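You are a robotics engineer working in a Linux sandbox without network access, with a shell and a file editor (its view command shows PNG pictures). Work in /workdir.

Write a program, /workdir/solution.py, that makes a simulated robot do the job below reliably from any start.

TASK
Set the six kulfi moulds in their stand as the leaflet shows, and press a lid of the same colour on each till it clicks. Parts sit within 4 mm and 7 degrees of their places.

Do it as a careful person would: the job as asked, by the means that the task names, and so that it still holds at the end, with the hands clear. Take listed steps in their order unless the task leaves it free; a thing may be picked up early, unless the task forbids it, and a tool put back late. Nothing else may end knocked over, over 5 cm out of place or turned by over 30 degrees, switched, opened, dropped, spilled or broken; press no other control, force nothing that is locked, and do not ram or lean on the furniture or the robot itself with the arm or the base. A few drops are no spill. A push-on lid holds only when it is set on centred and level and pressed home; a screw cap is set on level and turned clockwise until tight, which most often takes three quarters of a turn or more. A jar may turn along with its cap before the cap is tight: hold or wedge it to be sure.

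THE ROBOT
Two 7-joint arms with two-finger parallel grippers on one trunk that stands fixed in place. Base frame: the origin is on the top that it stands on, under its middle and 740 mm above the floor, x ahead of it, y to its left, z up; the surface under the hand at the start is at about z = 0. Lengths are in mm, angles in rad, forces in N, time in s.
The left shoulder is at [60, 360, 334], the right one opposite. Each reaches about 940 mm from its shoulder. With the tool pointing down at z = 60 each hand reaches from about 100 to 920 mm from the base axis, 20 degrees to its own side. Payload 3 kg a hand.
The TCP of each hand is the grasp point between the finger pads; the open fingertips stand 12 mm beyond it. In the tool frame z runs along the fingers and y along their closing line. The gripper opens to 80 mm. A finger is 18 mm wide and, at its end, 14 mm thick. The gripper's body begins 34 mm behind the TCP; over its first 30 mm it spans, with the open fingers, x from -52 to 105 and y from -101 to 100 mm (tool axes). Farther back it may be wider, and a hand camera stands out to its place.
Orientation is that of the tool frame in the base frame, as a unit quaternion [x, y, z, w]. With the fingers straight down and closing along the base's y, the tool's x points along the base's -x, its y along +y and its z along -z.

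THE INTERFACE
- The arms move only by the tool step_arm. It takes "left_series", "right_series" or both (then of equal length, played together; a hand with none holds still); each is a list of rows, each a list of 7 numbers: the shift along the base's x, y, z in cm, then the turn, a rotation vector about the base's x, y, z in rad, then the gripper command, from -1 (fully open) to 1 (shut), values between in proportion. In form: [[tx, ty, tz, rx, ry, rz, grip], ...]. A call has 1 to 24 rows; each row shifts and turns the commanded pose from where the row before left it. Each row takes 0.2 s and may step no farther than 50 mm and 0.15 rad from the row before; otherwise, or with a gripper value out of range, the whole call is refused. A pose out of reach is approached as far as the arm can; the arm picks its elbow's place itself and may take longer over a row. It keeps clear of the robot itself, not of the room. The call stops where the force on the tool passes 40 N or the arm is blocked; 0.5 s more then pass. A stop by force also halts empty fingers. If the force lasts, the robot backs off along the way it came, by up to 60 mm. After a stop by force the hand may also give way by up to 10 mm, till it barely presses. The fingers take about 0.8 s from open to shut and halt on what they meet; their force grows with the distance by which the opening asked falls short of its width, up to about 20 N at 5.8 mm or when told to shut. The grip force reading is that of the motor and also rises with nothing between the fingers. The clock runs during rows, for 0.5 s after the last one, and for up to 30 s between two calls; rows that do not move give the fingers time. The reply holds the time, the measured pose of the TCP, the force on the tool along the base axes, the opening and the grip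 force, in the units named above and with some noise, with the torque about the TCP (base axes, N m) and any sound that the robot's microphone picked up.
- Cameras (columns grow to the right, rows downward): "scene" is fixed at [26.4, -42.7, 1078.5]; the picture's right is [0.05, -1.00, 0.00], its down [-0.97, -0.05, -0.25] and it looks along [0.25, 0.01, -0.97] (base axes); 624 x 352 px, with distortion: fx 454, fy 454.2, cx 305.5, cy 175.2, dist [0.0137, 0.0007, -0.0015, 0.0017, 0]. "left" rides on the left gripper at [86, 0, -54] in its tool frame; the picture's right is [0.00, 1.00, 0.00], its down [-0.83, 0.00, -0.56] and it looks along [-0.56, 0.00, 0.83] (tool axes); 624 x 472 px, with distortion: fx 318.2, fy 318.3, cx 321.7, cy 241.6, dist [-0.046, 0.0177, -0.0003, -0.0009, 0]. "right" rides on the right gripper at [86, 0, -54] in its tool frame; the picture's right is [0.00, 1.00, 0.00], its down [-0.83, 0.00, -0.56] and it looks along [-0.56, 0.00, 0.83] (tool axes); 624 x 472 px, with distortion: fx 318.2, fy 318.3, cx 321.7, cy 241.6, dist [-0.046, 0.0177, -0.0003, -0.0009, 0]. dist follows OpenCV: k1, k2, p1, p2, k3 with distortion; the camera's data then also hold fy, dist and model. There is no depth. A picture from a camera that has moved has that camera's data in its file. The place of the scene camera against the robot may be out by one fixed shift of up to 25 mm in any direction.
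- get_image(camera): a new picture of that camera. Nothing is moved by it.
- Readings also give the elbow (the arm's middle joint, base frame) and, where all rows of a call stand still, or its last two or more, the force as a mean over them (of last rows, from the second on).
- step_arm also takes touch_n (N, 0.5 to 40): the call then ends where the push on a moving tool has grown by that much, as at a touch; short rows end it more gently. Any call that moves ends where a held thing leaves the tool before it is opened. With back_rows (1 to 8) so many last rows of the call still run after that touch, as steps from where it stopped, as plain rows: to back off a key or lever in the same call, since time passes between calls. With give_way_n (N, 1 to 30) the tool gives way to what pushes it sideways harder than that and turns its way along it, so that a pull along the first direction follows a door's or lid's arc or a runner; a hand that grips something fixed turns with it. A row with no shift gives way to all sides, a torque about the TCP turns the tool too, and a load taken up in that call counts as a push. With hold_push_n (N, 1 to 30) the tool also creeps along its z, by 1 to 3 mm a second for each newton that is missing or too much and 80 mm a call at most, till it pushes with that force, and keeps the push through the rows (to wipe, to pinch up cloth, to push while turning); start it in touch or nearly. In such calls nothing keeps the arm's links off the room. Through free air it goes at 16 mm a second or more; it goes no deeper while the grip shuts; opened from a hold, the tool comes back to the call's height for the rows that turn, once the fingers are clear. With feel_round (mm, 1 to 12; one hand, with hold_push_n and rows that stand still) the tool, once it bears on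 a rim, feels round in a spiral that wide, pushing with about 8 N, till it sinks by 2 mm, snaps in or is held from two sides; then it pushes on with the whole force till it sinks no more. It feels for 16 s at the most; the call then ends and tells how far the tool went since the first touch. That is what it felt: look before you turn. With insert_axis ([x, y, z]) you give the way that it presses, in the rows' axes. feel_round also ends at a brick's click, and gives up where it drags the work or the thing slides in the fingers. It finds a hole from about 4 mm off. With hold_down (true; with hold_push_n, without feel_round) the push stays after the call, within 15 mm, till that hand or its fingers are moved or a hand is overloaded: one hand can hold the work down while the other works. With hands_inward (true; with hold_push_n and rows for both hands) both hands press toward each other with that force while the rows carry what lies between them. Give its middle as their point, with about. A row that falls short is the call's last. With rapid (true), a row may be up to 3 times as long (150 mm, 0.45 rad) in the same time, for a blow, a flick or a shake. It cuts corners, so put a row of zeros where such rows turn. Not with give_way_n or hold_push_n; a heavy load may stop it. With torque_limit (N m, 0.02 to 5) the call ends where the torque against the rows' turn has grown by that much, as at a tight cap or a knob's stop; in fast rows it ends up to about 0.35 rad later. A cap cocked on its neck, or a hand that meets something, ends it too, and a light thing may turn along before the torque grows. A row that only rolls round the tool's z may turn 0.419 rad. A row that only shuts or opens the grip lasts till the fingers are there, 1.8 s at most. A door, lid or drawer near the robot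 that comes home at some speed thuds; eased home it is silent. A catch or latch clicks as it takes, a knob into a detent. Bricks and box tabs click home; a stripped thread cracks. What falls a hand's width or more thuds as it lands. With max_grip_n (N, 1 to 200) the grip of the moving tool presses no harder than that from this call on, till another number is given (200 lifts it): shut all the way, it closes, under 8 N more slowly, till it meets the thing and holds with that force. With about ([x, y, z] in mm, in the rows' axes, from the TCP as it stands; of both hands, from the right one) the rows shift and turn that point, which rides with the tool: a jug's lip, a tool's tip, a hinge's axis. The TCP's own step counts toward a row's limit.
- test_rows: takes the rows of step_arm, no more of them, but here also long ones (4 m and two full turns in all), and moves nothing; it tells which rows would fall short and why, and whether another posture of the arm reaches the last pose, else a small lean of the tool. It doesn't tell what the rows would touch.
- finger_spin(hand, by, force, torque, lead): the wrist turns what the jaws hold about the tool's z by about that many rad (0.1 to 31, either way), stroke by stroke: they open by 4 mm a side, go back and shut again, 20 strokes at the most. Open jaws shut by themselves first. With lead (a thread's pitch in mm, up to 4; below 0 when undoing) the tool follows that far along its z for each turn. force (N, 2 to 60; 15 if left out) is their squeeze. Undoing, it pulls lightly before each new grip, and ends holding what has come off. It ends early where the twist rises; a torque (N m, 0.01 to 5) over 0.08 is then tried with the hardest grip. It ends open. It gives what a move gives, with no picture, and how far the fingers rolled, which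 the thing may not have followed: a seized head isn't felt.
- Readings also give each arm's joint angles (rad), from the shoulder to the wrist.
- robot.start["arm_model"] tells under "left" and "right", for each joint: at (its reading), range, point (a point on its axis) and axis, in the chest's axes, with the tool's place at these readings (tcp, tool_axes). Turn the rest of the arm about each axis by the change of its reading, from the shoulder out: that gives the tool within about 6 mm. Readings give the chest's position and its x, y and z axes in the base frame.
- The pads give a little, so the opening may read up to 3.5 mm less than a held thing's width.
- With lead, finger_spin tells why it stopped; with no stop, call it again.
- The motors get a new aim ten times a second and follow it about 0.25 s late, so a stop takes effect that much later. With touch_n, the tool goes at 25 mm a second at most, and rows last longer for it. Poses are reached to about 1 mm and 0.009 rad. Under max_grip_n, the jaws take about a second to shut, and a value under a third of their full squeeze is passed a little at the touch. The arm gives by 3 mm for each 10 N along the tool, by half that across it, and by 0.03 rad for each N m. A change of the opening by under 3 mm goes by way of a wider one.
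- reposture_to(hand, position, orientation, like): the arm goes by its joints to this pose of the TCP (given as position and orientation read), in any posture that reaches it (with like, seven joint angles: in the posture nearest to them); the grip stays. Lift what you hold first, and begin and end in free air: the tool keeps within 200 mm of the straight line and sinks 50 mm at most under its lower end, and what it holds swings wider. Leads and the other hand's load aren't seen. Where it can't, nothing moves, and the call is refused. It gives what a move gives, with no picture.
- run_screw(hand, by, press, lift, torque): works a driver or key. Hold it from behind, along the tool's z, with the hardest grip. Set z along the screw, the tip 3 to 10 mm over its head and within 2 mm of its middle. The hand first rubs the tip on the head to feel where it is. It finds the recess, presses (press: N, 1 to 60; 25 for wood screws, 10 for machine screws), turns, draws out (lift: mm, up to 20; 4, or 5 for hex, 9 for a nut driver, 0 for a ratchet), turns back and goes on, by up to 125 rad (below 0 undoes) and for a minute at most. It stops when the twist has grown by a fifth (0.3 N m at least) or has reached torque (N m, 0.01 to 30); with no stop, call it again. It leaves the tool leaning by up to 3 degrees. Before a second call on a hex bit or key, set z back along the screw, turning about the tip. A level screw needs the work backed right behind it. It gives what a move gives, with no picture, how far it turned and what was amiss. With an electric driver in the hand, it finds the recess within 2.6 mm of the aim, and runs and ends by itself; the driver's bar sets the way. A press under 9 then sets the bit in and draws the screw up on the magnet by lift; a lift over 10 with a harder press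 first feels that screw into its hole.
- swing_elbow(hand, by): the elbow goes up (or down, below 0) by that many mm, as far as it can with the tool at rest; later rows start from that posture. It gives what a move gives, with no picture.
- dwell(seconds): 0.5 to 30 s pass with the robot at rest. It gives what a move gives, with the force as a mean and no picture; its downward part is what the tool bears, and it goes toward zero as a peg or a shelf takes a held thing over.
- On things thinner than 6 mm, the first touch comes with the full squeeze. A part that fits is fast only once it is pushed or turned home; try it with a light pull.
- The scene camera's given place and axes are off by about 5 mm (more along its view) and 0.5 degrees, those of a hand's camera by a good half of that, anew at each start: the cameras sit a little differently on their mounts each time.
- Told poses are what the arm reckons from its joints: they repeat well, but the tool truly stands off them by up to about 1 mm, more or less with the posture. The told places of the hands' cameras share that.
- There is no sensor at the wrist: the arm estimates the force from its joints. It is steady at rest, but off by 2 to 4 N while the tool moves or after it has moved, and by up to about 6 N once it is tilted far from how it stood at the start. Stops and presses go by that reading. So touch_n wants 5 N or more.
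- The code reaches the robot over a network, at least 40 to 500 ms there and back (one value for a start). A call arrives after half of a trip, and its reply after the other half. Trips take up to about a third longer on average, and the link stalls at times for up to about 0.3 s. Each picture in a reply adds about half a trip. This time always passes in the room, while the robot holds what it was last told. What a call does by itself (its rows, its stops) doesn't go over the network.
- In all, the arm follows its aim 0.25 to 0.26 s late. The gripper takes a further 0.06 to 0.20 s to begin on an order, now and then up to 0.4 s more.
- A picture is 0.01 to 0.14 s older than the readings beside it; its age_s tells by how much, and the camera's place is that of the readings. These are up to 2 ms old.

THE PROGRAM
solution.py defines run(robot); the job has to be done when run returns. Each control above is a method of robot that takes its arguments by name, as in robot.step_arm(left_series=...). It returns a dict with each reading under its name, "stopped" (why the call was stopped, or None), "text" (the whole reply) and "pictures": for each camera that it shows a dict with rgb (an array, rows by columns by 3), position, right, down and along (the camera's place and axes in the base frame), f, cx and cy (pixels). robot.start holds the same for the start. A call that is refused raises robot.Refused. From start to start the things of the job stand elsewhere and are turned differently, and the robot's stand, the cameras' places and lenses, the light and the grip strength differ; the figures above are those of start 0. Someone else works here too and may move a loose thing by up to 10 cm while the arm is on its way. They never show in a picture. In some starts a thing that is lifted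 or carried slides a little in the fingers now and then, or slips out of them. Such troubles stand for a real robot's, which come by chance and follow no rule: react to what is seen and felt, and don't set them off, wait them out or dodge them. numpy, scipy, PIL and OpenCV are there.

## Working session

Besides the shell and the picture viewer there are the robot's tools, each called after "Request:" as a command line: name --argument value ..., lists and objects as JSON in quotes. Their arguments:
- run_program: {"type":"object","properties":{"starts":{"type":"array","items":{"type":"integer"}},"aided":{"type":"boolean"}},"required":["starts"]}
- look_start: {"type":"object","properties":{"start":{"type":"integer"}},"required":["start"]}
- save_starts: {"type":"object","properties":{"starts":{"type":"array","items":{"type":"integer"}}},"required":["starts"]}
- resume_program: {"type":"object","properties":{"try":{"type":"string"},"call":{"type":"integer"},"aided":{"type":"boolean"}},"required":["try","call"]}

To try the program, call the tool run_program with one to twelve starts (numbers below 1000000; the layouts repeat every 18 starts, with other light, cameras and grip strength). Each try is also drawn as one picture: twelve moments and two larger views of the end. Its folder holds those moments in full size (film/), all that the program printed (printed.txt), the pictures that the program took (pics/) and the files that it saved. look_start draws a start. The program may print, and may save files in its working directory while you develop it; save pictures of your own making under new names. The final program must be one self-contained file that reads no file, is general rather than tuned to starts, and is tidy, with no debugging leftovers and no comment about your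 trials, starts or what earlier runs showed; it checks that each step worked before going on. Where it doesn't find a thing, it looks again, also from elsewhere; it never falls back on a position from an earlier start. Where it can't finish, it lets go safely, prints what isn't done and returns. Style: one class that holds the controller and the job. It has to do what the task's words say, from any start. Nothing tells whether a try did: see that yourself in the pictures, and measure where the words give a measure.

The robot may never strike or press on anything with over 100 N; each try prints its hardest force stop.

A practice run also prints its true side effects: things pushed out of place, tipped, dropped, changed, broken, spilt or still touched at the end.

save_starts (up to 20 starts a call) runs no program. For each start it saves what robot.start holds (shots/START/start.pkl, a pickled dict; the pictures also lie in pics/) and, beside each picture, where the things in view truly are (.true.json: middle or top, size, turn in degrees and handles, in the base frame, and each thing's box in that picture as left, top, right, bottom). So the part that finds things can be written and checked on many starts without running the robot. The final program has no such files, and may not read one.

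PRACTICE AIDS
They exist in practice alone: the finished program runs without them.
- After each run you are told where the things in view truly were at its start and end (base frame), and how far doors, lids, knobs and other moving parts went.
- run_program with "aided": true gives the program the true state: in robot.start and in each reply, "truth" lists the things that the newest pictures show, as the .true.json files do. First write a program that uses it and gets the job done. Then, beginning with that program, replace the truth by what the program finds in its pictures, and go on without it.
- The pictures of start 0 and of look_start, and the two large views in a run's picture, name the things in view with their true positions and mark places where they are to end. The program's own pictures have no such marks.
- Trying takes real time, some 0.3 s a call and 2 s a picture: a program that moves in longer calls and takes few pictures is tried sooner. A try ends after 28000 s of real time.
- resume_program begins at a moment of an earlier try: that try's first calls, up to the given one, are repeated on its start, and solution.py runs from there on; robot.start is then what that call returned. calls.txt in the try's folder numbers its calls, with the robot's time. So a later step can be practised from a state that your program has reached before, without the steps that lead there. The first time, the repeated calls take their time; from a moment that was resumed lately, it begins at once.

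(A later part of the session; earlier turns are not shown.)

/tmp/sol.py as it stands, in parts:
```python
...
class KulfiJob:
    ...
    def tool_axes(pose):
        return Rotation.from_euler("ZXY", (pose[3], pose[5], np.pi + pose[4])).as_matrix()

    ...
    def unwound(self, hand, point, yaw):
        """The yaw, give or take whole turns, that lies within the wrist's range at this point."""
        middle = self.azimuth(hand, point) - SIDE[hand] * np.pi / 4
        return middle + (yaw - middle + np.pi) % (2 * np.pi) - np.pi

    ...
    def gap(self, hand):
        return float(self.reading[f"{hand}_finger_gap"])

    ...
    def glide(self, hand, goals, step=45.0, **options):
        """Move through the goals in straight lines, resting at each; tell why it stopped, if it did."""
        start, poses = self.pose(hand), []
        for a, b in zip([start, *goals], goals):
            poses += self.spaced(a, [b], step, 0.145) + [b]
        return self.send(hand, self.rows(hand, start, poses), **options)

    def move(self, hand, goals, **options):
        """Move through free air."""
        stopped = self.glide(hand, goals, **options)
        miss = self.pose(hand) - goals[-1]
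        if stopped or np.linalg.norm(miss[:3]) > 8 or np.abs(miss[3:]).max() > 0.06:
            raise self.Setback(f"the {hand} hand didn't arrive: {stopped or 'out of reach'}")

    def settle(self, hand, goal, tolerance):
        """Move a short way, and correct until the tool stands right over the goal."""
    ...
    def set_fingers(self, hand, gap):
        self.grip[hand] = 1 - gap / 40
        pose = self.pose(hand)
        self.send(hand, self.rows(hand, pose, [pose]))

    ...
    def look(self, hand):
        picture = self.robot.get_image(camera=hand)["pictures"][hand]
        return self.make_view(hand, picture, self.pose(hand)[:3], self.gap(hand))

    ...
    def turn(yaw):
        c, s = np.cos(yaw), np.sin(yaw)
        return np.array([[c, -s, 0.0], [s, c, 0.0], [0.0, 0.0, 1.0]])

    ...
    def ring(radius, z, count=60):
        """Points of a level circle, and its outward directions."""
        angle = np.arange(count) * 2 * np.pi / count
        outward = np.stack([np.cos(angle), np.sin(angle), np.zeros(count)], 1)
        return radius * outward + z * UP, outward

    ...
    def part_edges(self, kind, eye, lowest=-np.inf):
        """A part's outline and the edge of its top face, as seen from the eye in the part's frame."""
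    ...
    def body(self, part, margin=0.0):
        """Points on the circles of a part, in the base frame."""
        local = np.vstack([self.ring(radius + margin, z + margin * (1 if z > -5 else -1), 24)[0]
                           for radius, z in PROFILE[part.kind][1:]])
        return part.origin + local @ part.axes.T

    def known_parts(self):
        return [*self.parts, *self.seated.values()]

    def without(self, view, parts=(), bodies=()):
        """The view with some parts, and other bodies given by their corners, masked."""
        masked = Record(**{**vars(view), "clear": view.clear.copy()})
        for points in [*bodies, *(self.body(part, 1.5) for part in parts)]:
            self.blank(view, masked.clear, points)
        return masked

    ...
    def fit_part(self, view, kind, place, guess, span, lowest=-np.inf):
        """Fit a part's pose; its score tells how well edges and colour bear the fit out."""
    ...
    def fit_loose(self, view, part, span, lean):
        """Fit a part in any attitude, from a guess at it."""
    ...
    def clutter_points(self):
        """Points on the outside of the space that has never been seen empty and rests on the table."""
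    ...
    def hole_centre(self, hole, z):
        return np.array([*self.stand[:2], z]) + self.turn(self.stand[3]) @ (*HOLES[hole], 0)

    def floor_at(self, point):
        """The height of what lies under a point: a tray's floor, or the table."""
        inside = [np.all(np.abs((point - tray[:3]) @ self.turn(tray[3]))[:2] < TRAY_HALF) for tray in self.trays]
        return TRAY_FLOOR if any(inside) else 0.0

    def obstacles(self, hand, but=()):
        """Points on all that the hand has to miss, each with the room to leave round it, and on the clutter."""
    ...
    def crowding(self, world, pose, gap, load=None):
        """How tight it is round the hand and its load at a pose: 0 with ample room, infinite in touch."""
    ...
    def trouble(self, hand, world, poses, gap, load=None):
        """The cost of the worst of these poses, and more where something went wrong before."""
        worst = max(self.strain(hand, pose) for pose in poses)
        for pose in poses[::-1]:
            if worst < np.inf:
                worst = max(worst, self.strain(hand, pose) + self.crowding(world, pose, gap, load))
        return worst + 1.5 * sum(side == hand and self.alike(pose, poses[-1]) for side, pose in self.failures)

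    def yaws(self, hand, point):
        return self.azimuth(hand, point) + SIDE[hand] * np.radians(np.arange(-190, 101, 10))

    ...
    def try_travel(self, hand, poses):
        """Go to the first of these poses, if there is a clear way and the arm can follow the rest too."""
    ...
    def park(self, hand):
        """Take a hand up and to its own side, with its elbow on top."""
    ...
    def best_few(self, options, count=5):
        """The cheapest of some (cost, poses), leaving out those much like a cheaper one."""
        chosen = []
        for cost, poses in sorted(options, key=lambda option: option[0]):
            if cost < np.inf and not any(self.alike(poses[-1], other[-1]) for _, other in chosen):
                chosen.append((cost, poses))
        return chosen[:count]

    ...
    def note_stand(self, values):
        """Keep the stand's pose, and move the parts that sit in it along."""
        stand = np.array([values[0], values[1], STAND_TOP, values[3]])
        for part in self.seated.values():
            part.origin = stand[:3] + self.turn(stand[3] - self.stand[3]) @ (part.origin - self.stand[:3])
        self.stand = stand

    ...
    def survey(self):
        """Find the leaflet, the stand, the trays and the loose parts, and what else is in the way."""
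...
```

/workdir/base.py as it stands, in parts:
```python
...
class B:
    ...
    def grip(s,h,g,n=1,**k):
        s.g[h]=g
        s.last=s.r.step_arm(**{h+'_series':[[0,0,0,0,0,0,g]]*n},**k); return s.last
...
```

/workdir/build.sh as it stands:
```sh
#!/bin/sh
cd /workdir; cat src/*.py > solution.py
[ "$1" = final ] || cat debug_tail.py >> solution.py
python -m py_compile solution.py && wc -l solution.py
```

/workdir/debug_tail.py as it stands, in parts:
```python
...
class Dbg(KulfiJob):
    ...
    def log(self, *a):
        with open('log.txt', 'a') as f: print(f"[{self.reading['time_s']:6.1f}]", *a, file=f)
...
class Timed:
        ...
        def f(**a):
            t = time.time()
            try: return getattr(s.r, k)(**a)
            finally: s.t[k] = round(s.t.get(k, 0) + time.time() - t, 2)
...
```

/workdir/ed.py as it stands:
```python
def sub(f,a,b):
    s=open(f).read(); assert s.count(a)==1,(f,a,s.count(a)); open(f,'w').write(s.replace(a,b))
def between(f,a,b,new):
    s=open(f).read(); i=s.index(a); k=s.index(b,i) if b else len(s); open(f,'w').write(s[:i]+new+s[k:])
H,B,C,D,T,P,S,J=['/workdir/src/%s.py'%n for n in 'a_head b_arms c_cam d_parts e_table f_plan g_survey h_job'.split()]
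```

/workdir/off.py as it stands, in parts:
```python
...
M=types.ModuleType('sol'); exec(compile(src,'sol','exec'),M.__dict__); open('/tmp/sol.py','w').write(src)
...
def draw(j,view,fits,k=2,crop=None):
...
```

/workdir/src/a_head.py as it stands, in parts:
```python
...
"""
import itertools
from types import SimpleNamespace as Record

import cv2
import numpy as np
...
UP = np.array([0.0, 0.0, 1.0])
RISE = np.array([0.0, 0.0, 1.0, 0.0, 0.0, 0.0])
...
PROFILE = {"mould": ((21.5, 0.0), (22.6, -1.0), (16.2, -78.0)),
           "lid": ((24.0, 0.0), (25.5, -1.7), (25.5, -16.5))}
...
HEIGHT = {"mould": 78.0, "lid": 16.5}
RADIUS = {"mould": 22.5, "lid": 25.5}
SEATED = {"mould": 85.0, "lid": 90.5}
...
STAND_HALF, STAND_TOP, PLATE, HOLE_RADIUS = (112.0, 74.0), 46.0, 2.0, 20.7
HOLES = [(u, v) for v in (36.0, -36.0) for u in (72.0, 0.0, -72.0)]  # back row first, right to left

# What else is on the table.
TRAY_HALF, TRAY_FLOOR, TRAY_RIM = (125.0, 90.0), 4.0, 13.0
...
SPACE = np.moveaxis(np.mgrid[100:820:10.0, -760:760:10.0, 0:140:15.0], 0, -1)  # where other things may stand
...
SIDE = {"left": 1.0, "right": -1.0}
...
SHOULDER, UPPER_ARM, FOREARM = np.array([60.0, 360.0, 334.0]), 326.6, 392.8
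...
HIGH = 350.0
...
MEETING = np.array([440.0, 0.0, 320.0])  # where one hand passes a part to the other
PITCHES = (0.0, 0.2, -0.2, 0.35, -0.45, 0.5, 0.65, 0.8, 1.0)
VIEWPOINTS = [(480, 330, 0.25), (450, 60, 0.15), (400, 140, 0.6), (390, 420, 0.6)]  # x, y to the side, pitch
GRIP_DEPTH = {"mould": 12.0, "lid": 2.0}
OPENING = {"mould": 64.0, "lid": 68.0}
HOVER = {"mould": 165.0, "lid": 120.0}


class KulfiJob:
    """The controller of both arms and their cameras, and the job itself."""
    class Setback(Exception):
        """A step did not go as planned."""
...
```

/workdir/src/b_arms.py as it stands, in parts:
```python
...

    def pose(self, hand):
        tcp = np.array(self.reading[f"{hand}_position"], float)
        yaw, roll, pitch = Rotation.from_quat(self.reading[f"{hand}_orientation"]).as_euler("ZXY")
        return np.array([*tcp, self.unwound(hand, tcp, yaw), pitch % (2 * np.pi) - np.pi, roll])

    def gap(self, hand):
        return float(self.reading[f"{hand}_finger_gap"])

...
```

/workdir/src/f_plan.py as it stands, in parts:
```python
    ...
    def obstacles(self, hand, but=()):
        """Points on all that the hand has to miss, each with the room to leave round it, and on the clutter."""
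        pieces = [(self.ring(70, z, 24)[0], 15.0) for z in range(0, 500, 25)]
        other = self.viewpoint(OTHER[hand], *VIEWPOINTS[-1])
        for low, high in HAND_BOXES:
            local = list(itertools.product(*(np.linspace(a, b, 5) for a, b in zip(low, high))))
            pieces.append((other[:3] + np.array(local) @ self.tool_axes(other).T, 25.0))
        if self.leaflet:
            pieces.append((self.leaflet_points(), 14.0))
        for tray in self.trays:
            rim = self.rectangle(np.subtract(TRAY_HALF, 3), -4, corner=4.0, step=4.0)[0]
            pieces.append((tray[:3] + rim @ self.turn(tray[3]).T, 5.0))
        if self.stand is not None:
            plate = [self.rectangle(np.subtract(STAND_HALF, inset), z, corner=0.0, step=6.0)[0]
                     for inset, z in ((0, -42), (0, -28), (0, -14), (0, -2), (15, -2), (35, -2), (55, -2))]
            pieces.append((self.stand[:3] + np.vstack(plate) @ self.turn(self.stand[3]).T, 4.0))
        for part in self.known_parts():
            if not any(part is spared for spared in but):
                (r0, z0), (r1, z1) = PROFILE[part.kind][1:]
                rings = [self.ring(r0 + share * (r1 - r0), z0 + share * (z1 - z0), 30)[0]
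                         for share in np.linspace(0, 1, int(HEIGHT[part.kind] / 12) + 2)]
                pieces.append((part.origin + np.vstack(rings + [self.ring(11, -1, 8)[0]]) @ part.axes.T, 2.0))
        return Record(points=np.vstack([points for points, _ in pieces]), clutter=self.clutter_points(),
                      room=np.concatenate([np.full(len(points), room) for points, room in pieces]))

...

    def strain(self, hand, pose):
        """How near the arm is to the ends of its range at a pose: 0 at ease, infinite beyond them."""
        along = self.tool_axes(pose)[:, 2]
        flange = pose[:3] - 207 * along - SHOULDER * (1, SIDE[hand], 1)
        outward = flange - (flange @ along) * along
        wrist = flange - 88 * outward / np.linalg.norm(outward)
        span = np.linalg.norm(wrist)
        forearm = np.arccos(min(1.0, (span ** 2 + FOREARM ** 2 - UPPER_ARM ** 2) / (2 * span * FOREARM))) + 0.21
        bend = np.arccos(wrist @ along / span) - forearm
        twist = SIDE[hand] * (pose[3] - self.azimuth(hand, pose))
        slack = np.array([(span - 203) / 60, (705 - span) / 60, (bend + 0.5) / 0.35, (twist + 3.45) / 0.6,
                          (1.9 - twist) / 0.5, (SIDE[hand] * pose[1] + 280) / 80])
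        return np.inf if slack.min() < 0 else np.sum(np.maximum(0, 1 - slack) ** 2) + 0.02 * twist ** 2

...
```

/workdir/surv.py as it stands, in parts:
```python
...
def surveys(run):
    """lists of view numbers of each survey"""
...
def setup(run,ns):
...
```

```bash
cd /workdir && cat > src/h_job.py <<'EOF'

    # ------------------------------------------------------------------ a part in the fingers

    def held_place(self, pose, hold):
        """A held part's origin and axes.

        The hold is its origin's offset from the TCP in its own axes, then the tool's pitch and roll
        at which it is upright.
        """
        axes = self.tool_axes(pose) @ self.tool_axes((0, 0, 0, 0, *hold[3:])).T
        return pose[:3] + axes @ hold[:3], axes

    def hold_of(self, pose, part):
        """The hold that the fingers get on a part when they shut at this pose."""
        x, _, z = part.axes[:, 2] @ self.tool_axes(pose)
        hold = np.array([0.0, 0.0, 0.0, np.arctan2(x, -z), 0.0])
        hold[:3] = (part.origin - pose[:3]) @ self.held_place(pose, hold)[1] * (1, 0, 1)
        return hold

    def carried(self, load, pose=None):
        origin, axes = self.held_place(self.pose(load.hand) if pose is None else pose, load.hold)
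        return Record(kind=load.kind, colour=load.colour, origin=origin, axes=axes)

    def pose_for(self, hold, origin, yaw):
        """The tool's pose that has a held part upright with its origin here."""
        return np.array([*(origin - self.turn(yaw) @ hold[:3]), yaw, *hold[3:]])

    def holds(self):
        return self.held is not None and abs(self.gap(self.held.hand) - 2 * RADIUS[self.held.kind] + 4) < 9

    def check_hold(self):
        if not self.holds():
            raise self.Setback(f"the {self.held.colour} {self.held.kind} isn't in the fingers")

    def measure_hold(self, view):
        """See how the part sits in the fingers; tell whether that is about as it was thought to."""
        def fit(guess, span):
            return self.fit(view, lambda eye: self.part_edges(load.kind, eye),
                            lambda hold: self.held_place(pose, hold), guess, span)

        self.check_hold()
        load, pose = self.held, self.pose_of(view.hand, view.tcp, view.tool)
        narrow, wide = (1.5, 0.7, 1.5, 0.02, 0.01), (6, 1, 6, 0.12, 0.02)
        best = fit(load.hold, narrow)
        for pitch, slide in itertools.product((0.0, -0.2, 0.2, -0.4, 0.4, -0.6, 0.6), (0.0, -9.0, 9.0)):
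            other = fit(fit(load.hold + (0, 0, slide, pitch, 0), wide).values, narrow)
            best = other if other.support > best.support + 0.05 else best
            if best.support > 0.6:
                break
        if best.support < 0.35:
            raise self.Setback(f"the {load.colour} {load.kind} sits oddly in the fingers")
        change, load.hold = best.values - load.hold, best.values
        return np.linalg.norm(change[:3]) < 5 and abs(change[3]) < 0.1

    def let_go(self, lift):
        """Open the fingers a little and draw the hand straight up."""
        hand, self.held = self.held.hand, None
        self.set_fingers(hand, self.gap(hand) + 11)
        self.move(hand, [self.pose(hand) + lift * RISE], step=25.0)
        return hand

    # ------------------------------------------------------------------ fetching

    def setting_options(self, hand, world, kind, hole, hold):
        """Ways to bring a part with this hold down on its place: (cost, poses from the first look to the end)."""
        target, options = self.hole_centre(hole, SEATED[kind]), []
        for yaw in self.yaws(hand, target):
            seated = self.pose_for(hold, target, yaw)
            poses = [seated + 92 * RISE, seated]
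            if kind == "lid":  # first a little beyond, where the camera sees the rim past the lid
                beyond = (58 - 15 * hold[3]) * np.array([np.cos(yaw), np.sin(yaw), 0, 0, 0, 0])
                poses = [seated + 35 * RISE + beyond, seated + 65 * RISE, seated]
            options.append((self.trouble(hand, world, poses, 2 * RADIUS[kind] + 10), poses))
        return options

    def grasps(self, hand, part, pitch):
        """Poses with the fingers across a part's axis, and pitched against it by this much: (cost, pose)."""
        axis, floor = part.axes[:, 2], self.body(part)[:, 2].min()
        lean = Rotation.align_vectors([axis if axis[2] > -0.3 else -axis], [UP])[0].as_matrix()
        for yaw in np.radians(np.arange(0, 360, 10)):
            tool = lean @ self.tool_axes((0, 0, 0, yaw, pitch, 0))
            pose = self.pose_of(hand, part.origin - GRIP_DEPTH[part.kind] * axis, tool)
            if abs(pose[4]) < 1.05 and abs(pose[5]) < 0.4:
                tips = np.abs(tool[2]) @ (9, 30, 12)
                cost = 0.4 * abs(pitch) + 0.4 * abs(pose[4]) + 3 * abs(pose[5])
                yield cost, pose + max(0.0, floor + 2 + tips - pose[2]) * RISE
                if part.kind == "lid" and abs(pitch) < 0.25 and floor < TRAY_RIM:  # over a tray's rim
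                    yield cost + 1.5, pose + max(0.0, TRAY_RIM + 1.5 + tips - pose[2]) * RISE

    def grasp_options(self, part, hole):
        """Ways to take a part such that it can be set on its place too, the best first: (hand, poses)."""
        found = []
        for hand in SIDE:
            world = self.obstacles(hand, but=[part, self.seated.get((hole, "mould"))])
            options = []
            for pitch in PITCHES:
                setting = None
                for cost, grasp in self.grasps(hand, part, pitch):
                    hover = np.r_[grasp[:2], max(HOVER[part.kind], grasp[2] + 70), grasp[3:]]
                    cost += self.trouble(hand, world, [grasp, (grasp + hover) / 2, hover], OPENING[part.kind])
                    if cost < np.inf:
                        setting = setting or self.setting_options(hand, world, part.kind, hole,
                                                                  self.hold_of(grasp, part))
                        cost += min(2.5, *(0.5 * option[0] for option in setting))
                        cost += self.screening(hand, world, hover, part) + max(0, -SIDE[hand] * grasp[1]) / 120
                        options.append((cost, [hover, grasp]))
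            found += [(cost, hand, poses) for cost, poses in self.best_few(options)]
        return [(hand, poses) for _, hand, poses in sorted(found, key=lambda option: option[0])]

    def approach(self, kind, hole):
        """Bring a hand over a part that suits this hole; tell the part, the hand and its poses there and below."""
        colour = self.leaflet.colours[hole]
        parts = [part for part in self.parts if (part.kind, part.colour) == (kind, colour)]
        for part in sorted(parts, key=lambda part: np.linalg.norm(part.origin - self.stand[:3])):
            for hand, poses in self.grasp_options(part, hole):
                self.grip[hand] = 1 - OPENING[kind] / 40
                if self.try_travel(hand, poses):
                    return part, hand, poses
        raise self.Setback(f"no loose {colour} {kind} is {'within reach' if parts else 'to be seen'}")

    def clear_view(self, view, part):
        """The view with the held part masked, and those that stand between the camera and this one."""
        def distance(other):
            return np.linalg.norm((other.origin - self.eye(view)[0])[:2])

        nearer = [other for other in self.known_parts() if distance(other) < distance(part) - 20]
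        return self.without(view, nearer + ([self.carried(self.held)] if self.held else []))

    def at_height(self, view, part, z):
        """Slide a fitted part along a steep line of sight to the height at which it has to be."""
        ray = part.origin - self.eye(view)[0]
        if ray[2] < -0.6 * np.linalg.norm(ray):
            part.origin = part.origin + ray * (z - part.origin[2]) / ray[2]
        return part

    def sight(self, hand, part, span):
        """Look at a loose part from near by; tell how far it is from where it was thought to be."""
        view = self.clear_view(self.look(hand), part)
        if part.axes[2, 2] > 0.99:
            seen = self.fit_part(view, part.kind, self.upright_place, part.origin, span)
            z = self.floor_at(seen.origin) + HEIGHT[part.kind]
            if abs(seen.origin[2] - z) < 3.0:
                self.at_height(view, seen, z)
        else:
            seen = self.fit_loose(view, part, span, 0.015 * span[0])
        if seen.score < 0.35 or seen.colour != part.colour:
            raise self.Setback(f"the {part.colour} {part.kind} isn't where it was")
        shift, part.origin, part.axes = seen.origin - part.origin, seen.origin, seen.axes
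        return np.r_[shift, 0.0, 0.0, 0.0]

    def fetch(self, kind, hole):
        """Take up a part of the colour that belongs in this hole."""
        part, hand, (hover, grasp) = self.approach(kind, hole)
        grasp = grasp + self.sight(hand, part, (8, 8, 4))
        self.move(hand, [grasp], step=20.0, touch_n=9)
        if np.linalg.norm(self.sight(hand, part, (3, 3, 1))[:2]) > 3.5:
            raise self.Setback(f"the {part.colour} {kind} has shifted")
        self.set_fingers(hand, 0.0)
        pose = self.pose(hand)
        self.parts = [other for other in self.parts if other is not part]
        self.held = Record(kind=kind, colour=part.colour, hand=hand, hold=self.hold_of(pose, part))
        self.check_hold()
        self.move(hand, [np.r_[pose[:2], hover[2], pose[3:]]], step=25.0)
        self.check_hold()

    # ------------------------------------------------------------------ carrying

    def carry(self, options):
        """Carry the held part to the start of the best of the options(); give the view from there, or None."""
        for _ in range(4):
            hand = self.held.hand
            if not any(self.try_travel(hand, poses) for _, poses in self.best_few(options(), 8)):
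                return None
            view = self.look(hand)
            if self.measure_hold(view):
                return view
        raise self.Setback(f"the {self.held.colour} {self.held.kind} keeps sliding in the fingers")

    def carry_to(self, hole):
        load = self.held
        world = self.obstacles(load.hand, but=[self.seated.get((hole, "mould"))])
        return self.carry(lambda: self.setting_options(load.hand, world, load.kind, hole, load.hold))

    def free_spots(self, hand, world):
        """Roomy patches of the table within easy reach, well apart from each other."""
        spots = SPACE[:, :, 0][(np.abs(SPACE[:, :, 0, 0] - 430) < 200) & (np.abs(SPACE[:, :, 0, 1]) < 500)]
        low = np.vstack([world.points[world.points[:, 2] < 150], world.clutter])
        room = KDTree(low[:, :2]).query(spots[:, :2])[0]
        worth = np.minimum(room, 110) - 0.2 * np.linalg.norm(spots - (440, SIDE[hand] * 150, 0), axis=1)
        chosen = []
        for k in np.argsort(-worth):
            if room[k] > 45 and len(chosen) < 8 and all(np.linalg.norm(spots[k] - spot) > 80 for spot in chosen):
                chosen.append(spots[k])
        return [spot + self.floor_at(spot) * UP for spot in chosen]

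    def put_down(self):
        """Stand the held part on a free patch of the table."""
        def options():
            for spot in self.free_spots(hand, world):
                for yaw in self.yaws(hand, spot):
                    down = self.pose_for(load.hold, spot + (HEIGHT[load.kind] + 2) * UP, yaw)
                    poses = [down + 100 * RISE, down + 50 * RISE, down]
                    yield self.trouble(hand, world, poses, self.gap(hand) + 14, load), poses

        load, hand = self.held, self.held.hand
        world = self.obstacles(hand)
        if not self.carry(options):
            raise self.Setback(f"there is no room to put the {load.colour} {load.kind} down")
        origin = self.carried(load).origin
        origin[2] = self.floor_at(origin) + HEIGHT[load.kind]
        down = self.pose_for(load.hold, origin, self.pose(hand)[3])
        self.move(hand, [down + 70 * RISE])
        self.move(hand, [down + 12 * RISE], step=20.0, touch_n=9)
        self.glide(hand, [down - 3 * RISE], step=3.0, touch_n=6)
        self.parts.append(Record(kind=load.kind, colour=load.colour, origin=origin, axes=np.eye(3)))
        self.let_go(100.0)

    # ------------------------------------------------------------------ setting

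    def sight_stand(self, view):
        """Bring the stand's pose up to date from a near view."""
        view = self.without(view, [*self.known_parts(), self.carried(self.held)])
        fit = self.fit(view, self.stand_edges, self.level_place, self.stand, (6, 6, 0.3, 0.04))
        if fit.support < 0.5:
            raise self.Setback("the stand isn't where it was")
        self.note_stand(fit.values)

    def sight_seated(self, view, hole, kind, span):
        """Make sure by sight that a part sits in its place, and note where exactly."""
        centre = self.hole_centre(hole, SEATED[kind])
        part = self.seated.pop((hole, kind), Record(origin=centre))
        view = self.clear_view(view, part)
        seen = self.fit_part(view, kind, self.upright_place, np.r_[part.origin[:2], centre[2]], span,
                             STAND_TOP + 4 - SEATED["mould"])
        if (seen.score < 0.35 or seen.colour != self.leaflet.colours[hole] or abs(seen.origin[2] - centre[2]) > 4
                or np.linalg.norm((self.at_height(view, seen, centre[2]).origin - centre)[:2]) > 5):
            raise self.Setback(f"the {self.leaflet.colours[hole]} {kind} isn't seen to sit in its place")
        self.seated[hole, kind] = seen

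    def seat_mould(self, view, hole):
        """Lower the held mould into its hole till it stands on the floor of the stand."""
        self.sight_stand(view)
        hand, hold = self.held.hand, self.held.hold
        seated = self.pose_for(hold, self.hole_centre(hole, SEATED["mould"]), self.pose(hand)[3])
        self.move(hand, [seated + 85 * RISE])
        self.settle(hand, seated + 47 * RISE, 0.8)
        self.glide(hand, [seated - 3 * RISE], step=5.0, touch_n=7)
        if self.pose(hand)[2] > seated[2] + 4:
            raise self.Setback("the mould met something on its way into the hole")
        self.sight_seated(self.look(self.let_go(80.0)), hole, "mould", (3, 3, 3))

    def press_lid(self, view, hole):
        """Centre the held lid on its mould and press it on till it clicks; without a click, lift it again."""
        self.sight_seated(view, hole, "mould", (4, 4, 0.05))
        hand, home = self.held.hand, np.r_[self.seated[hole, "mould"].origin[:2], SEATED["lid"]]
        self.move(hand, [self.pose_for(self.held.hold, home + 16 * UP, self.pose(hand)[3])], step=15.0)
        self.measure_hold(self.look(hand))
        seated = self.pose_for(self.held.hold, home, self.pose(hand)[3])
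        self.settle(hand, seated + 14 * RISE, 0.35)
        self.heard.clear()
        self.glide(hand, [np.r_[self.pose(hand)[:2], seated[2] - 6, self.pose(hand)[3:]]], step=2.0, touch_n=14)
        if any("snap" in sound or "click" in sound for sound in self.heard):
            self.clicked.add(hole)
            self.sight_seated(self.look(self.let_go(65.0)), hole, "lid", (3, 3, 3))
        else:
            self.failures.append((hand, self.pose(hand)))
            self.move(hand, [self.pose(hand) + 45 * RISE], step=15.0)
            self.measure_hold(self.look(hand))

    # ------------------------------------------------------------------ the job

    def draw_back(self):
        """Open the hands that hold nothing, and take both up from the work."""
        if not self.holds():
            self.held = None
        for hand in SIDE:
            pose = self.pose(hand)
            if not (self.held and self.held.hand == hand):
                self.set_fingers(hand, min(80.0, max(self.gap(hand) + 10, 60.0)))
            if pose[2] < 170:
                self.move(hand, [np.r_[pose[:2], 175.0, pose[3:]]], step=25.0)

    def do_step(self, hole, kind):
        """Fetch a part and set it in its place, taking it anew if the first hold doesn't allow that."""
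        if self.held and (self.held.kind, self.held.colour) != (kind, self.leaflet.colours[hole]):
            self.put_down()
        for _ in range(4):
            if not self.held:
                self.fetch(kind, hole)
            view = self.carry_to(hole)
            if view:
                (self.seat_mould if kind == "mould" else self.press_lid)(view, hole)
            else:
                self.put_down()
            if (hole, kind) in self.seated:
                return
        raise self.Setback(f"the {kind} won't go into its place")

    def undone(self):
        """The steps that are left, in the leaflet's order."""
        return [(hole, kind) for kind in PROFILE for hole in range(len(HOLES)) if (hole, kind) not in self.seated]

    def work(self):
        """Do the steps in their order; after a setback, look over the table again."""
        setbacks, surveyed = Counter(), False
        while self.undone() and setbacks[self.undone()[0]] < TRIES:
            step = self.undone()[0]
            try:
                if surveyed:
                    self.do_step(*step)
                else:
                    self.draw_back()
                    self.survey()
                    surveyed = True
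            except (self.Setback, self.robot.Refused) as setback:
                print(f"At the {step[1]} of the {PLACES[step[0]]} hole: {setback}.")
                self.failures += [(hand, self.pose(hand)) for hand in SIDE]
                setbacks[step] += 1
                surveyed = False

    def run(self):
        for hand in SIDE:
            pose = self.pose(hand)
            self.glide(hand, [np.r_[pose[:2], max(pose[2], HIGH + 10), pose[3:]]])
        self.work()
        with suppress(self.Setback, self.robot.Refused):
            self.draw_back()
            if self.held:
                self.put_down()
        for hand in SIDE:
            with suppress(self.Setback, self.robot.Refused):
                self.park(hand)
        left = [f"the {kind} of the {PLACES[hole]} hole" for hole, kind in self.undone()]
        print(f"Not done: {', '.join(left)}." if left else "All six moulds are in the stand with their lids on.")


def run(robot):
    KulfiJob(robot).run()
EOF
python - <<'EOF'
from ed import *
sub(H,'import itertools\n','import itertools\nfrom collections import Counter\nfrom contextlib import suppress\n')
sub(H,'''  # back row first, right to left
''','''
PLACES = [f"{row} {column}" for row in ("back", "front") for column in ("right", "middle", "left")]
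''')
sub(H,'PITCHES = (0.0, 0.2, -0.2, 0.35, -0.45, 0.5, 0.65, 0.8, 1.0)','PITCHES = (0.0, 0.2, -0.2, 0.35, -0.45, 0.5, 0.65, -0.7, 0.8, 1.0, 1.15)  # of the tool against a part\'s axis')
sub(H,'HOVER = {"mould": 165.0, "lid": 120.0}\n','HOVER = {"mould": 165.0, "lid": 120.0}\nTRIES = 7\n')
between(B,'    def pose(self, hand):','    def gap(','''    def pose_of(self, hand, tcp, tool):
        yaw, roll, pitch = Rotation.from_matrix(tool).as_euler("ZXY")
        return np.array([*tcp, self.unwound(hand, tcp, yaw), pitch % (2 * np.pi) - np.pi, roll])

    def pose(self, hand):
        tool = Rotation.from_quat(self.reading[f"{hand}_orientation"]).as_matrix()
        return self.pose_of(hand, self.reading[f"{hand}_position"], tool)

''')
sub(P,'''    def strain(self''','''    def screening(self, hand, world, pose, part):
        """How much stands between the hand's camera at a pose and a part: from 0 to 1."""
        eye = pose[:3] + self.tool_axes(pose) @ self.mounts[hand].place
        line = np.linspace(part.origin + 15 * UP, eye, 12)
        return max(0.0, 1 - world.tree.query(line)[0].min() / 20)

    def strain(self''')
sub(P,'''        return Record(points=np.vstack([points for points, _ in pieces]), clutter=self.clutter_points(),
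                      room=np.concatenate([np.full(len(points), room) for points, room in pieces]))''','''        solid = np.vstack([points for points, _ in pieces])
        return Record(points=solid, tree=KDTree(solid), clutter=self.clutter_points(),
                      room=np.concatenate([np.full(len(points), room) for points, room in pieces]))''')
EOF
./build.sh; grep -n "Setback\|oddly\|didn't" runs/010_start{4,7,8,11}/printed.txt | head -30; nproc
```

```text
1338 solution.py
runs/010_start4/printed.txt:1:lid 3: the yellow lid sits oddly in the fingers
runs/010_start4/printed.txt:3:lid 3: the yellow lid sits oddly in the fingers
runs/010_start4/printed.txt:4:lid 3: the yellow lid sits oddly in the fingers
runs/010_start7/printed.txt:1:lid 2: the green lid sits oddly in the fingers
runs/010_start7/printed.txt:2:lid 2: the green lid sits oddly in the fingers
runs/010_start7/printed.txt:3:lid 2: the green lid sits oddly in the fingers
runs/010_start7/printed.txt:4:lid 2: the green lid sits oddly in the fingers
runs/010_start7/printed.txt:5:lid 2: the green lid sits oddly in the fingers
runs/010_start7/printed.txt:6:lid 2: the green lid sits oddly in the fingers
runs/010_start8/printed.txt:2:lid 3: the yellow lid sits oddly in the fingers
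runs/010_start8/printed.txt:3:lid 3: the yellow lid sits oddly in the fingers
runs/010_start8/printed.txt:4:lid 3: the yellow lid sits oddly in the fingers
runs/010_start8/printed.txt:7:lid 3: the yellow lid sits oddly in the fingers
2
```

```bash
cd /workdir && cat > t30.py <<'EOF'
from off import *
import re,sys
# measure_hold on all in-hand views of run 010
for r in sorted(glob.glob('runs/010_*')):
    L=open(r+'/log.txt').read().split('\n'); out=[]
    for i,l in enumerate(L):
        m=re.search(r' look (\d+)',l)
        if m and any('measure_hold' in x for x in L[i+1:i+5] if ' look ' not in x) and not any(' send ' in x for x in L[i+1:i+2]):
            n=int(m.group(1)); j,v=load(r[5:],n)
            if not j.held: continue
            sup=[]; f=j.fit
            def fit(*a):
                x=f(*a); sup.append(x.support); return x
            j.fit=fit; h0=j.held.hold.copy()
            try: ok=j.measure_hold(v)
            except j.Setback as e: ok=str(e)
            if max(sup)<.62 or ok is not np.True_: print(r,n,j.held.kind,j.held.colour,len(sup),'%.2f'%max(sup),ok,h0,j.held.hold-h0)
            out.append(max(sup))
    print(r,len(out),np.percentile(out,[0,25,50]))
EOF
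time python t30.py
```

```text
runs/010_start1 81 lid green 3 0.81 False [-0.32  0.   -0.7   0.64  0.  ] [-0.49  0.1  -3.15  0.12  0.01]
runs/010_start1 20 [0.67 0.78 0.83]
runs/010_start10 10 [0.67 0.75 0.77]
runs/010_start11 1 [0.74 0.74 0.74]
runs/010_start2 6 [0.72 0.78 0.8 ]
runs/010_start4 52 lid yellow 3 0.60 True [ 0.3  -0.02  2.13  0.2   0.01] [ 0.02 -0.04 -0.06  0.   -0.  ]
runs/010_start4 70 lid yellow 3 0.61 True [ 0.27 -0.04  2.26  0.2   0.01] [ 0.06  0.   -0.09  0.   -0.  ]
runs/010_start4 16 [0.6  0.64 0.75]
runs/010_start5 18 [0.66 0.71 0.74]
runs/010_start6 51 lid pink 3 0.87 False [-0.57 -0.07  3.34 -0.2   0.  ] [ 0.46 -0.    0.25 -0.11 -0.01]
runs/010_start6 20 [0.67 0.74 0.76]
runs/010_start7 14 [0.74 0.78 0.81]
runs/010_start8 57 lid green 3 0.62 True [ 0.51 -0.04  1.42  0.19 -0.  ] [ 0.   -0.05  0.01  0.    0.  ]
runs/010_start8 14 [0.62 0.74 0.76]
runs/010_start9 4 [0.7  0.72 0.76]
real	0m22.659s
user	0m41.197s
sys	0m1.027s
```

```bash
cd /workdir && cat > t31.py <<'EOF'
from surv import *
import sys
for run in sys.argv[1:]:
    ss=surveys(run); ns=ss[min(1,len(ss)-1)]
    j,V,T=setup(run,ns)
    j.look_round=lambda:V
    t=time.time(); j.survey(); print(run,ns,'survey',time.time()-t,len(j.parts),len(j.seated))
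    for p in j.parts:
        hole=j.leaflet.colours.index(p.colour)
        t=time.time()
        cs=[]; bf=j.best_few
        def b(o,count=5):
            r=bf(o,count); cs.extend(round(c,2) for c,_ in r); return r
        j.best_few=b
        o=j.grasp_options(p,hole); j.best_few=bf
        print(p.kind,p.colour,p.origin,p.axes[:,2],'%.1fs'%(time.time()-t),len(o),sorted(cs)[:3],o[0][0] if o else None,o[0][1][1] if o else None, j.hold_of(o[0][1][1],p) if o else None)
EOF
time python t31.py 010_start2 010_start9 010_start10
```

```text
010_start2 [39, 40, 41, 42, 43, 44, 45, 46] survey 12.328904390335083 6 6
lid green [ 211.75 -354.41   16.5 ] [0. 0. 1.] 0.5s 1 [np.float64(3.5)] right [ 211.75 -354.41   17.     -0.17    0.65    0.  ] [-0.   -0.   -0.5   0.65  0.  ]
lid pink [ 519.2  -316.01   16.5 ] [0. 0. 1.] 2.0s 5 [np.float64(0.11), np.float64(0.24), np.float64(0.32)] right [ 519.2  -316.01   14.5     0.87    0.      0.  ] [ 0. -0.  2. -0.  0.]
lid yellow [ 194.88 -140.15   16.5 ] [0. 0. 1.] 3.3s 9 [np.float64(0.71), np.float64(1.0), np.float64(1.19)] right [ 194.88 -140.15   16.36    0.17    0.35    0.  ] [ 0.   -0.    0.14  0.35  0.  ]
lid green [ 310.23 -378.08   20.5 ] [0. 0. 1.] 1.3s 5 [np.float64(0.59), np.float64(1.08), np.float64(1.11)] right [ 310.23 -378.08   20.36   -0.17    0.35    0.  ] [0.   0.   0.14 0.35 0.  ]
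lid yellow [ 388.63 -420.62   20.5 ] [0. 0. 1.] 2.3s 5 [np.float64(0.46), np.float64(0.74), np.float64(1.47)] right [ 388.63 -420.62   18.5    -1.57    0.      0.  ] [0. 0. 2. 0. 0.]
lid pink [ 409.31 -229.93   20.5 ] [0. 0. 1.] 2.6s 8 [np.float64(2.5), np.float64(2.59), np.float64(2.64)] right [ 409.31 -229.93   26.5     1.57    0.      0.  ] [ 0.  0. -6. -0.  0.]
010_start9 [20, 21, 22, 23, 24, 25, 26, 27] survey 11.67816710472107 11 1
mould pink [434.48 409.89  82.  ] [0. 0. 1.] 1.7s 5 [np.float64(0.06), np.float64(0.07), np.float64(0.16)] left [434.48 409.89  70.    -1.4    0.     0.  ] [ 0.  0. 12. -0.  0.]
mould yellow [347.74 486.04  82.  ] [0. 0. 1.] 1.2s 5 [np.float64(0.32), np.float64(0.4), np.float64(0.6)] left [347.74 486.04  70.    -0.7    0.35   0.  ] [ 0.   -0.   12.    0.35  0.  ]
mould green [387.09 320.68  82.  ] [0. 0. 1.] 1.2s 5 [np.float64(0.18), np.float64(0.2), np.float64(0.21)] left [387.09 320.68  70.     0.35   0.     0.  ] [ 0.  0. 12. -0.  0.]
mould green [225.05 474.25  78.  ] [0. 0. 1.] 0.5s 5 [np.float64(2.55), np.float64(2.68), np.float64(3.69)] left [225.05 474.25  66.    -0.35   0.65   0.  ] [ 0.    0.   12.    0.65  0.  ]
lid green [ 217.82 -190.19   16.5 ] [0. 0. 1.] 2.6s 10 [np.float64(0.86), np.float64(1.27), np.float64(1.41)] right [ 217.82 -190.19   16.36    0.52    0.35    0.  ] [-0.    0.    0.14  0.35  0.  ]
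lid yellow [ 214.08 -325.15   16.5 ] [0. 0. 1.] 0.4s 2 [np.float64(2.16), np.float64(2.71)] right [ 214.08 -325.15   17.      0.7     0.65    0.  ] [ 0.   -0.   -0.5   0.65  0.  ]
lid green [ 238.44 -103.95   16.5 ] [0. 0. 1.] 3.6s 10 [np.float64(1.95), np.float64(2.13), np.float64(2.14)] right [ 238.44 -103.95   16.36   -0.35    0.35    0.  ] [ 0.   -0.    0.14  0.35  0.  ]
lid pink [414.23 -83.29  20.5 ] [0. 0. 1.] 3.3s 10 [np.float64(2.46), np.float64(2.56), np.float64(2.62)] right [414.23 -83.29  26.5    1.57   0.     0.  ] [ 0.  0. -6. -0.  0.]
lid pink [ 564.99 -240.36   16.5 ] [0. 0. 1.] 3.3s 10 [np.float64(0.03), np.float64(0.04), np.float64(0.27)] right [ 564.99 -240.36   14.5    -1.05    0.      0.  ] [-0.  0.  2. -0.  0.]
mould yellow [484.48  24.54  78.  ] [0. 0. 1.] 2.8s 10 [np.float64(0.21), np.float64(0.23), np.float64(0.25)] right [484.48  24.54  66.     0.17   0.     0.  ] [ 0.  0. 12. -0.  0.]
lid yellow [ 548.65 -357.13   16.5 ] [0. 0. 1.] 2.1s 5 [np.float64(0.02), np.float64(0.21), np.float64(0.38)] right [ 548.65 -357.13   14.5     0.      0.      0.  ] [ 0.  0.  2. -0.  0.]
010_start10 [31, 32, 33, 34, 35, 36, 37, 38] survey 11.406931638717651 8 4
lid green [ 477.2  -256.86   16.5 ] [0. 0. 1.] 2.9s 9 [np.float64(0.02), np.float64(0.19), np.float64(0.2)] right [ 477.2  -256.86   14.5     0.35    0.      0.  ] [ 0.  0.  2. -0.  0.]
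lid green [ 224.09 -282.78   16.5 ] [0. 0. 1.] 0.4s 0 [] None None None
lid yellow [ 437.69 -142.63   16.5 ] [0. 0. 1.] 3.2s 10 [np.float64(0.85), np.float64(0.99), np.float64(1.35)] right [ 437.69 -142.63   14.5     2.79   -0.      0.  ] [ 0. -0.  2. -0.  0.]
mould pink [500.47 170.05  78.  ] [0. 0. 1.] 2.1s 10 [np.float64(0.1), np.float64(0.11), np.float64(0.22)] left [500.47 170.05  66.    -0.52   0.     0.  ] [-0.  0. 12. -0.  0.]
lid pink [ 358.61 -425.35   20.5 ] [0. 0. 1.] 1.9s 5 [np.float64(0.16), np.float64(0.18), np.float64(0.19)] right [ 358.61 -425.35   19.55   -0.17    0.2     0.  ] [-0.   -0.    0.95  0.2   0.  ]
mould green [227.03 128.02  78.  ] [0. 0. 1.] 2.3s 10 [np.float64(0.61), np.float64(0.67), np.float64(0.72)] left [227.03 128.02  66.    -0.87   0.2    0.  ] [ 0.   0.  12.   0.2  0. ]
lid pink [ 579.39 -433.4    16.5 ] [0. 0. 1.] 2.0s 5 [np.float64(0.04), np.float64(0.22), np.float64(0.27)] right [ 579.39 -433.4    14.5     1.22    0.      0.  ] [0. 0. 2. 0. 0.]
lid yellow [ 317.77 -289.36   20.5 ] [0. 0. 1.] 1.0s 3 [np.float64(3.41), np.float64(3.94), np.float64(4.45)] right [ 317.77 -289.36   28.05   -0.7     0.2     0.  ] [ 0.    0.   -7.55  0.2   0.  ]
real	1m27.336s
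user	1m29.483s
sys	0m0.400s
```

```bash
cd /workdir && cat diag.py; cat > t32.py <<'EOF'
from surv import *
import sys
run=sys.argv[1]; xy=np.array(eval(sys.argv[2]))
ss=surveys(run); ns=ss[min(1,len(ss)-1)]
j,V,T=setup(run,ns); j.look_round=lambda:V; j.survey()
p=min(j.parts,key=lambda p:np.linalg.norm(p.origin[:2]-xy)); print(p.origin,j.trays)
for hand in M.SIDE:
    w=j.obstacles(hand,but=[p])
    for pitch in sorted(M.PITCHES):
        s=''
        for c,g in j.grasps(hand,p,pitch):
            hover=np.r_[g[:2],max(M.HOVER[p.kind],g[2]+70),g[3:]]
            st=max(j.strain(hand,q) for q in (g,hover)); cr=max(j.crowding(w,q,68) for q in (g,hover))
            s+='.' if st==np.inf and cr==np.inf else 's' if st==np.inf else 'c' if cr==np.inf else '#'
        print(hand,'%5.2f'%pitch,s)
cv2.imwrite('v/a.png',np.vstack([np.hstack([draw(j,v,[],1) for v in V[4:6]]),np.hstack([draw(j,v,[],1) for v in V[6:8]])]))
EOF
python t32.py 010_start10 "(224,-283)"
```

```text
from off import *
import sys
def why(j,hand,world,pose,gap):
    if j.strain(hand,pose)==np.inf: return 'S'
    c=j.crowding(world,pose,gap)
    if c<np.inf: return '%d'%min(9,c*3)
    tool=j.tool_axes(pose)
    for n,(low,high) in enumerate(M.HAND_BOXES):
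        local=(world.points-pose[:3])@tool
        d=np.linalg.norm(np.maximum(np.maximum(low-local,local-high),0),axis=1)-4-world.room
        if d.min()<0: return 'HCBW'[n]
    return 'f'
if __name__=='__main__':
    run,n=sys.argv[1],int(sys.argv[2]); j,v=load(run,n)
    xy=np.array(eval(sys.argv[3])); part=min(j.parts,key=lambda p:np.linalg.norm(p.origin[:2]-xy)); print(part.kind,part.colour,part.origin,j.trays,j.stand)
    for hand in M.SIDE:
        w=j.obstacles(hand,but=[part]); print(hand,np.degrees(j.yaws(hand,part.origin))[[0,-1]])
        for pitch in (-.2,0,.2,.35,.5,.65,.8):
            tip = 12 * np.cos(pitch) + 9 * abs(np.sin(pitch))
            depth = min(M.GRIP_DEPTH[part.kind], M.HEIGHT[part.kind] - tip - 2.0)
            print('%5.2f'%pitch,''.join(why(j,hand,w,j.pose_for(np.array([0,0,depth,pitch,0]),part.origin,y),M.OPENING[part.kind]) for y in j.yaws(hand,part.origin)))
[ 224.09 -282.78   16.5 ] [array([ 360.92, -374.26,   12.9 ,    1.57]), array([359.42, 174.45,  13.42,   1.57])]
left -0.70 ....................................
left -0.45 ..sss...............................
left -0.20 .s.s.sssssss.s.s.s.s.s.s.s.s.s.......s.s.............s.s.......s.s...s.s
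left  0.00 .s.s.s.s.sss.s.s.s.s.s.s...s.s.....s.s.s.s.........s.s.s.s.s...s.s.....s
left  0.20 .s.s.s.s.s.s.s.s.s.s.s.....s.s...s.s.s.s.sssssss.s.s.s.s.s.s.s.s.s......
left  0.35 ....................ssss............
left  0.50 ....................sss.............
left  0.65 ....................ssss............
left  0.80 ....................sss.............
left  1.00 ....................................
left  1.15 
right -0.70 ...............cccccccc.............
right -0.45 ..sss...............................
right -0.20 .s.s.sssssss.s.s.s.s.s.s.s.s.s.......s.s.............s.s.......s.s...s.s
right  0.00 .s.s.s.s.sss.s.s.s.s.s.s...s.s.....s.s.s.s.........s.s.s.s.s...s.s.....s
right  0.20 .s.s.s.s.s.s.s.s.s.s.s.....s.s...s.s.s.s.sssssss.s.s.s.s.s.s.s.s.s......
right  0.35 ....................ssss............
right  0.50 ..cc................sss.............
right  0.65 cccccccc............ssss..........cc
right  0.80 cccccccccc..........sss.........cccc
right  1.00 ccccccccccc....................ccccc
right  1.15 
```

View /workdir/v/a.png

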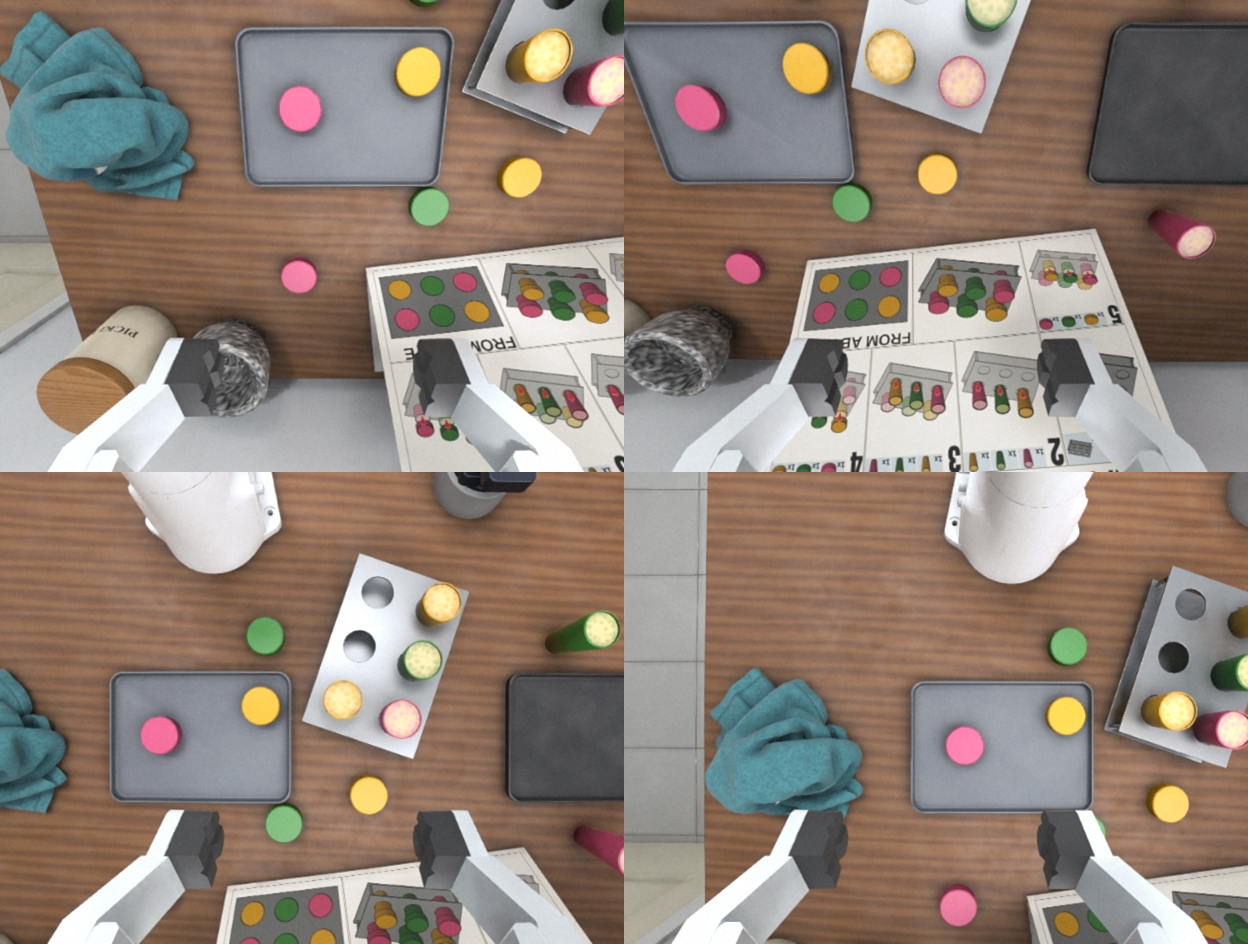

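```bash
cd /workdir && python - <<'EOF'
from ed import *
sub(P,'(SIDE[hand] * pose[1] + 280) / 80]','(SIDE[hand] * pose[1] + 400) / 200]')
sub(P,'''        pieces = [(self.ring(70, z, 24)[0], 15.0) for z in range(0, 500, 25)]
''','''        columns = [(0, 0, 0), *(SHOULDER * (1, side, 0) for side in SIDE.values())]
        pieces = [(self.ring(65, z, 24)[0] + foot, 10.0) for foot in columns for z in range(0, 400, 25)]
''')
EOF
./build.sh; python t32.py 010_start10 "(224,-283)" | head -12; python t31.py 010_start2 | head -3
```

```text
1339 solution.py
[ 224.09 -282.78   16.5 ] [array([ 360.92, -374.26,   12.9 ,    1.57]), array([359.42, 174.45,  13.42,   1.57])]
left -0.70 cccc...........ccccccccccccccccccccc
left -0.45 cccc.....ccccccccccccccccccccccccccc
left -0.20 cccccccc..........ccccccccccc#ccccccc#c#ccccccccccccc#c#cccccccccccccccc
left  0.00 cccccccc..ss.s.s.sccccccccccccccccc#c#c#c#ccccccccc#c#ccccccccccccccccc#
left  0.20 c#c#c#c#.s.s.s.s.sc#ccccccccccccccccccccccccccccccccccccccccccccc#cccccc
left  0.35 cccc.....ccccccccccccccccccccccccccc
left  0.50 cccc.....ccccccccccccccccccccccccccc
left  0.65 cccc.....ccccccccccccccccc......cccc
left  0.80 cccc.........ccccccccccc..........cc
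left  1.00 cccc.........cccccccccc............c
left  1.15 
010_start2 [39, 40, 41, 42, 43, 44, 45, 46] survey 10.4498872756958 6 6
lid green [ 211.75 -354.41   16.5 ] [0. 0. 1.] 1.3s 6 [np.float64(3.78), np.float64(4.1), np.float64(4.96)] right [ 211.75 -354.41   17.     -0.17    0.65    0.  ] [-0.   -0.   -0.5   0.65  0.  ]
lid pink [ 519.2  -316.01   16.5 ] [0. 0. 1.] 1.8s 5 [np.float64(0.11), np.float64(0.24), np.float64(0.32)] right [ 519.2  -316.01   14.5     0.87    0.      0.  ] [ 0. -0.  2. -0.  0.]
```

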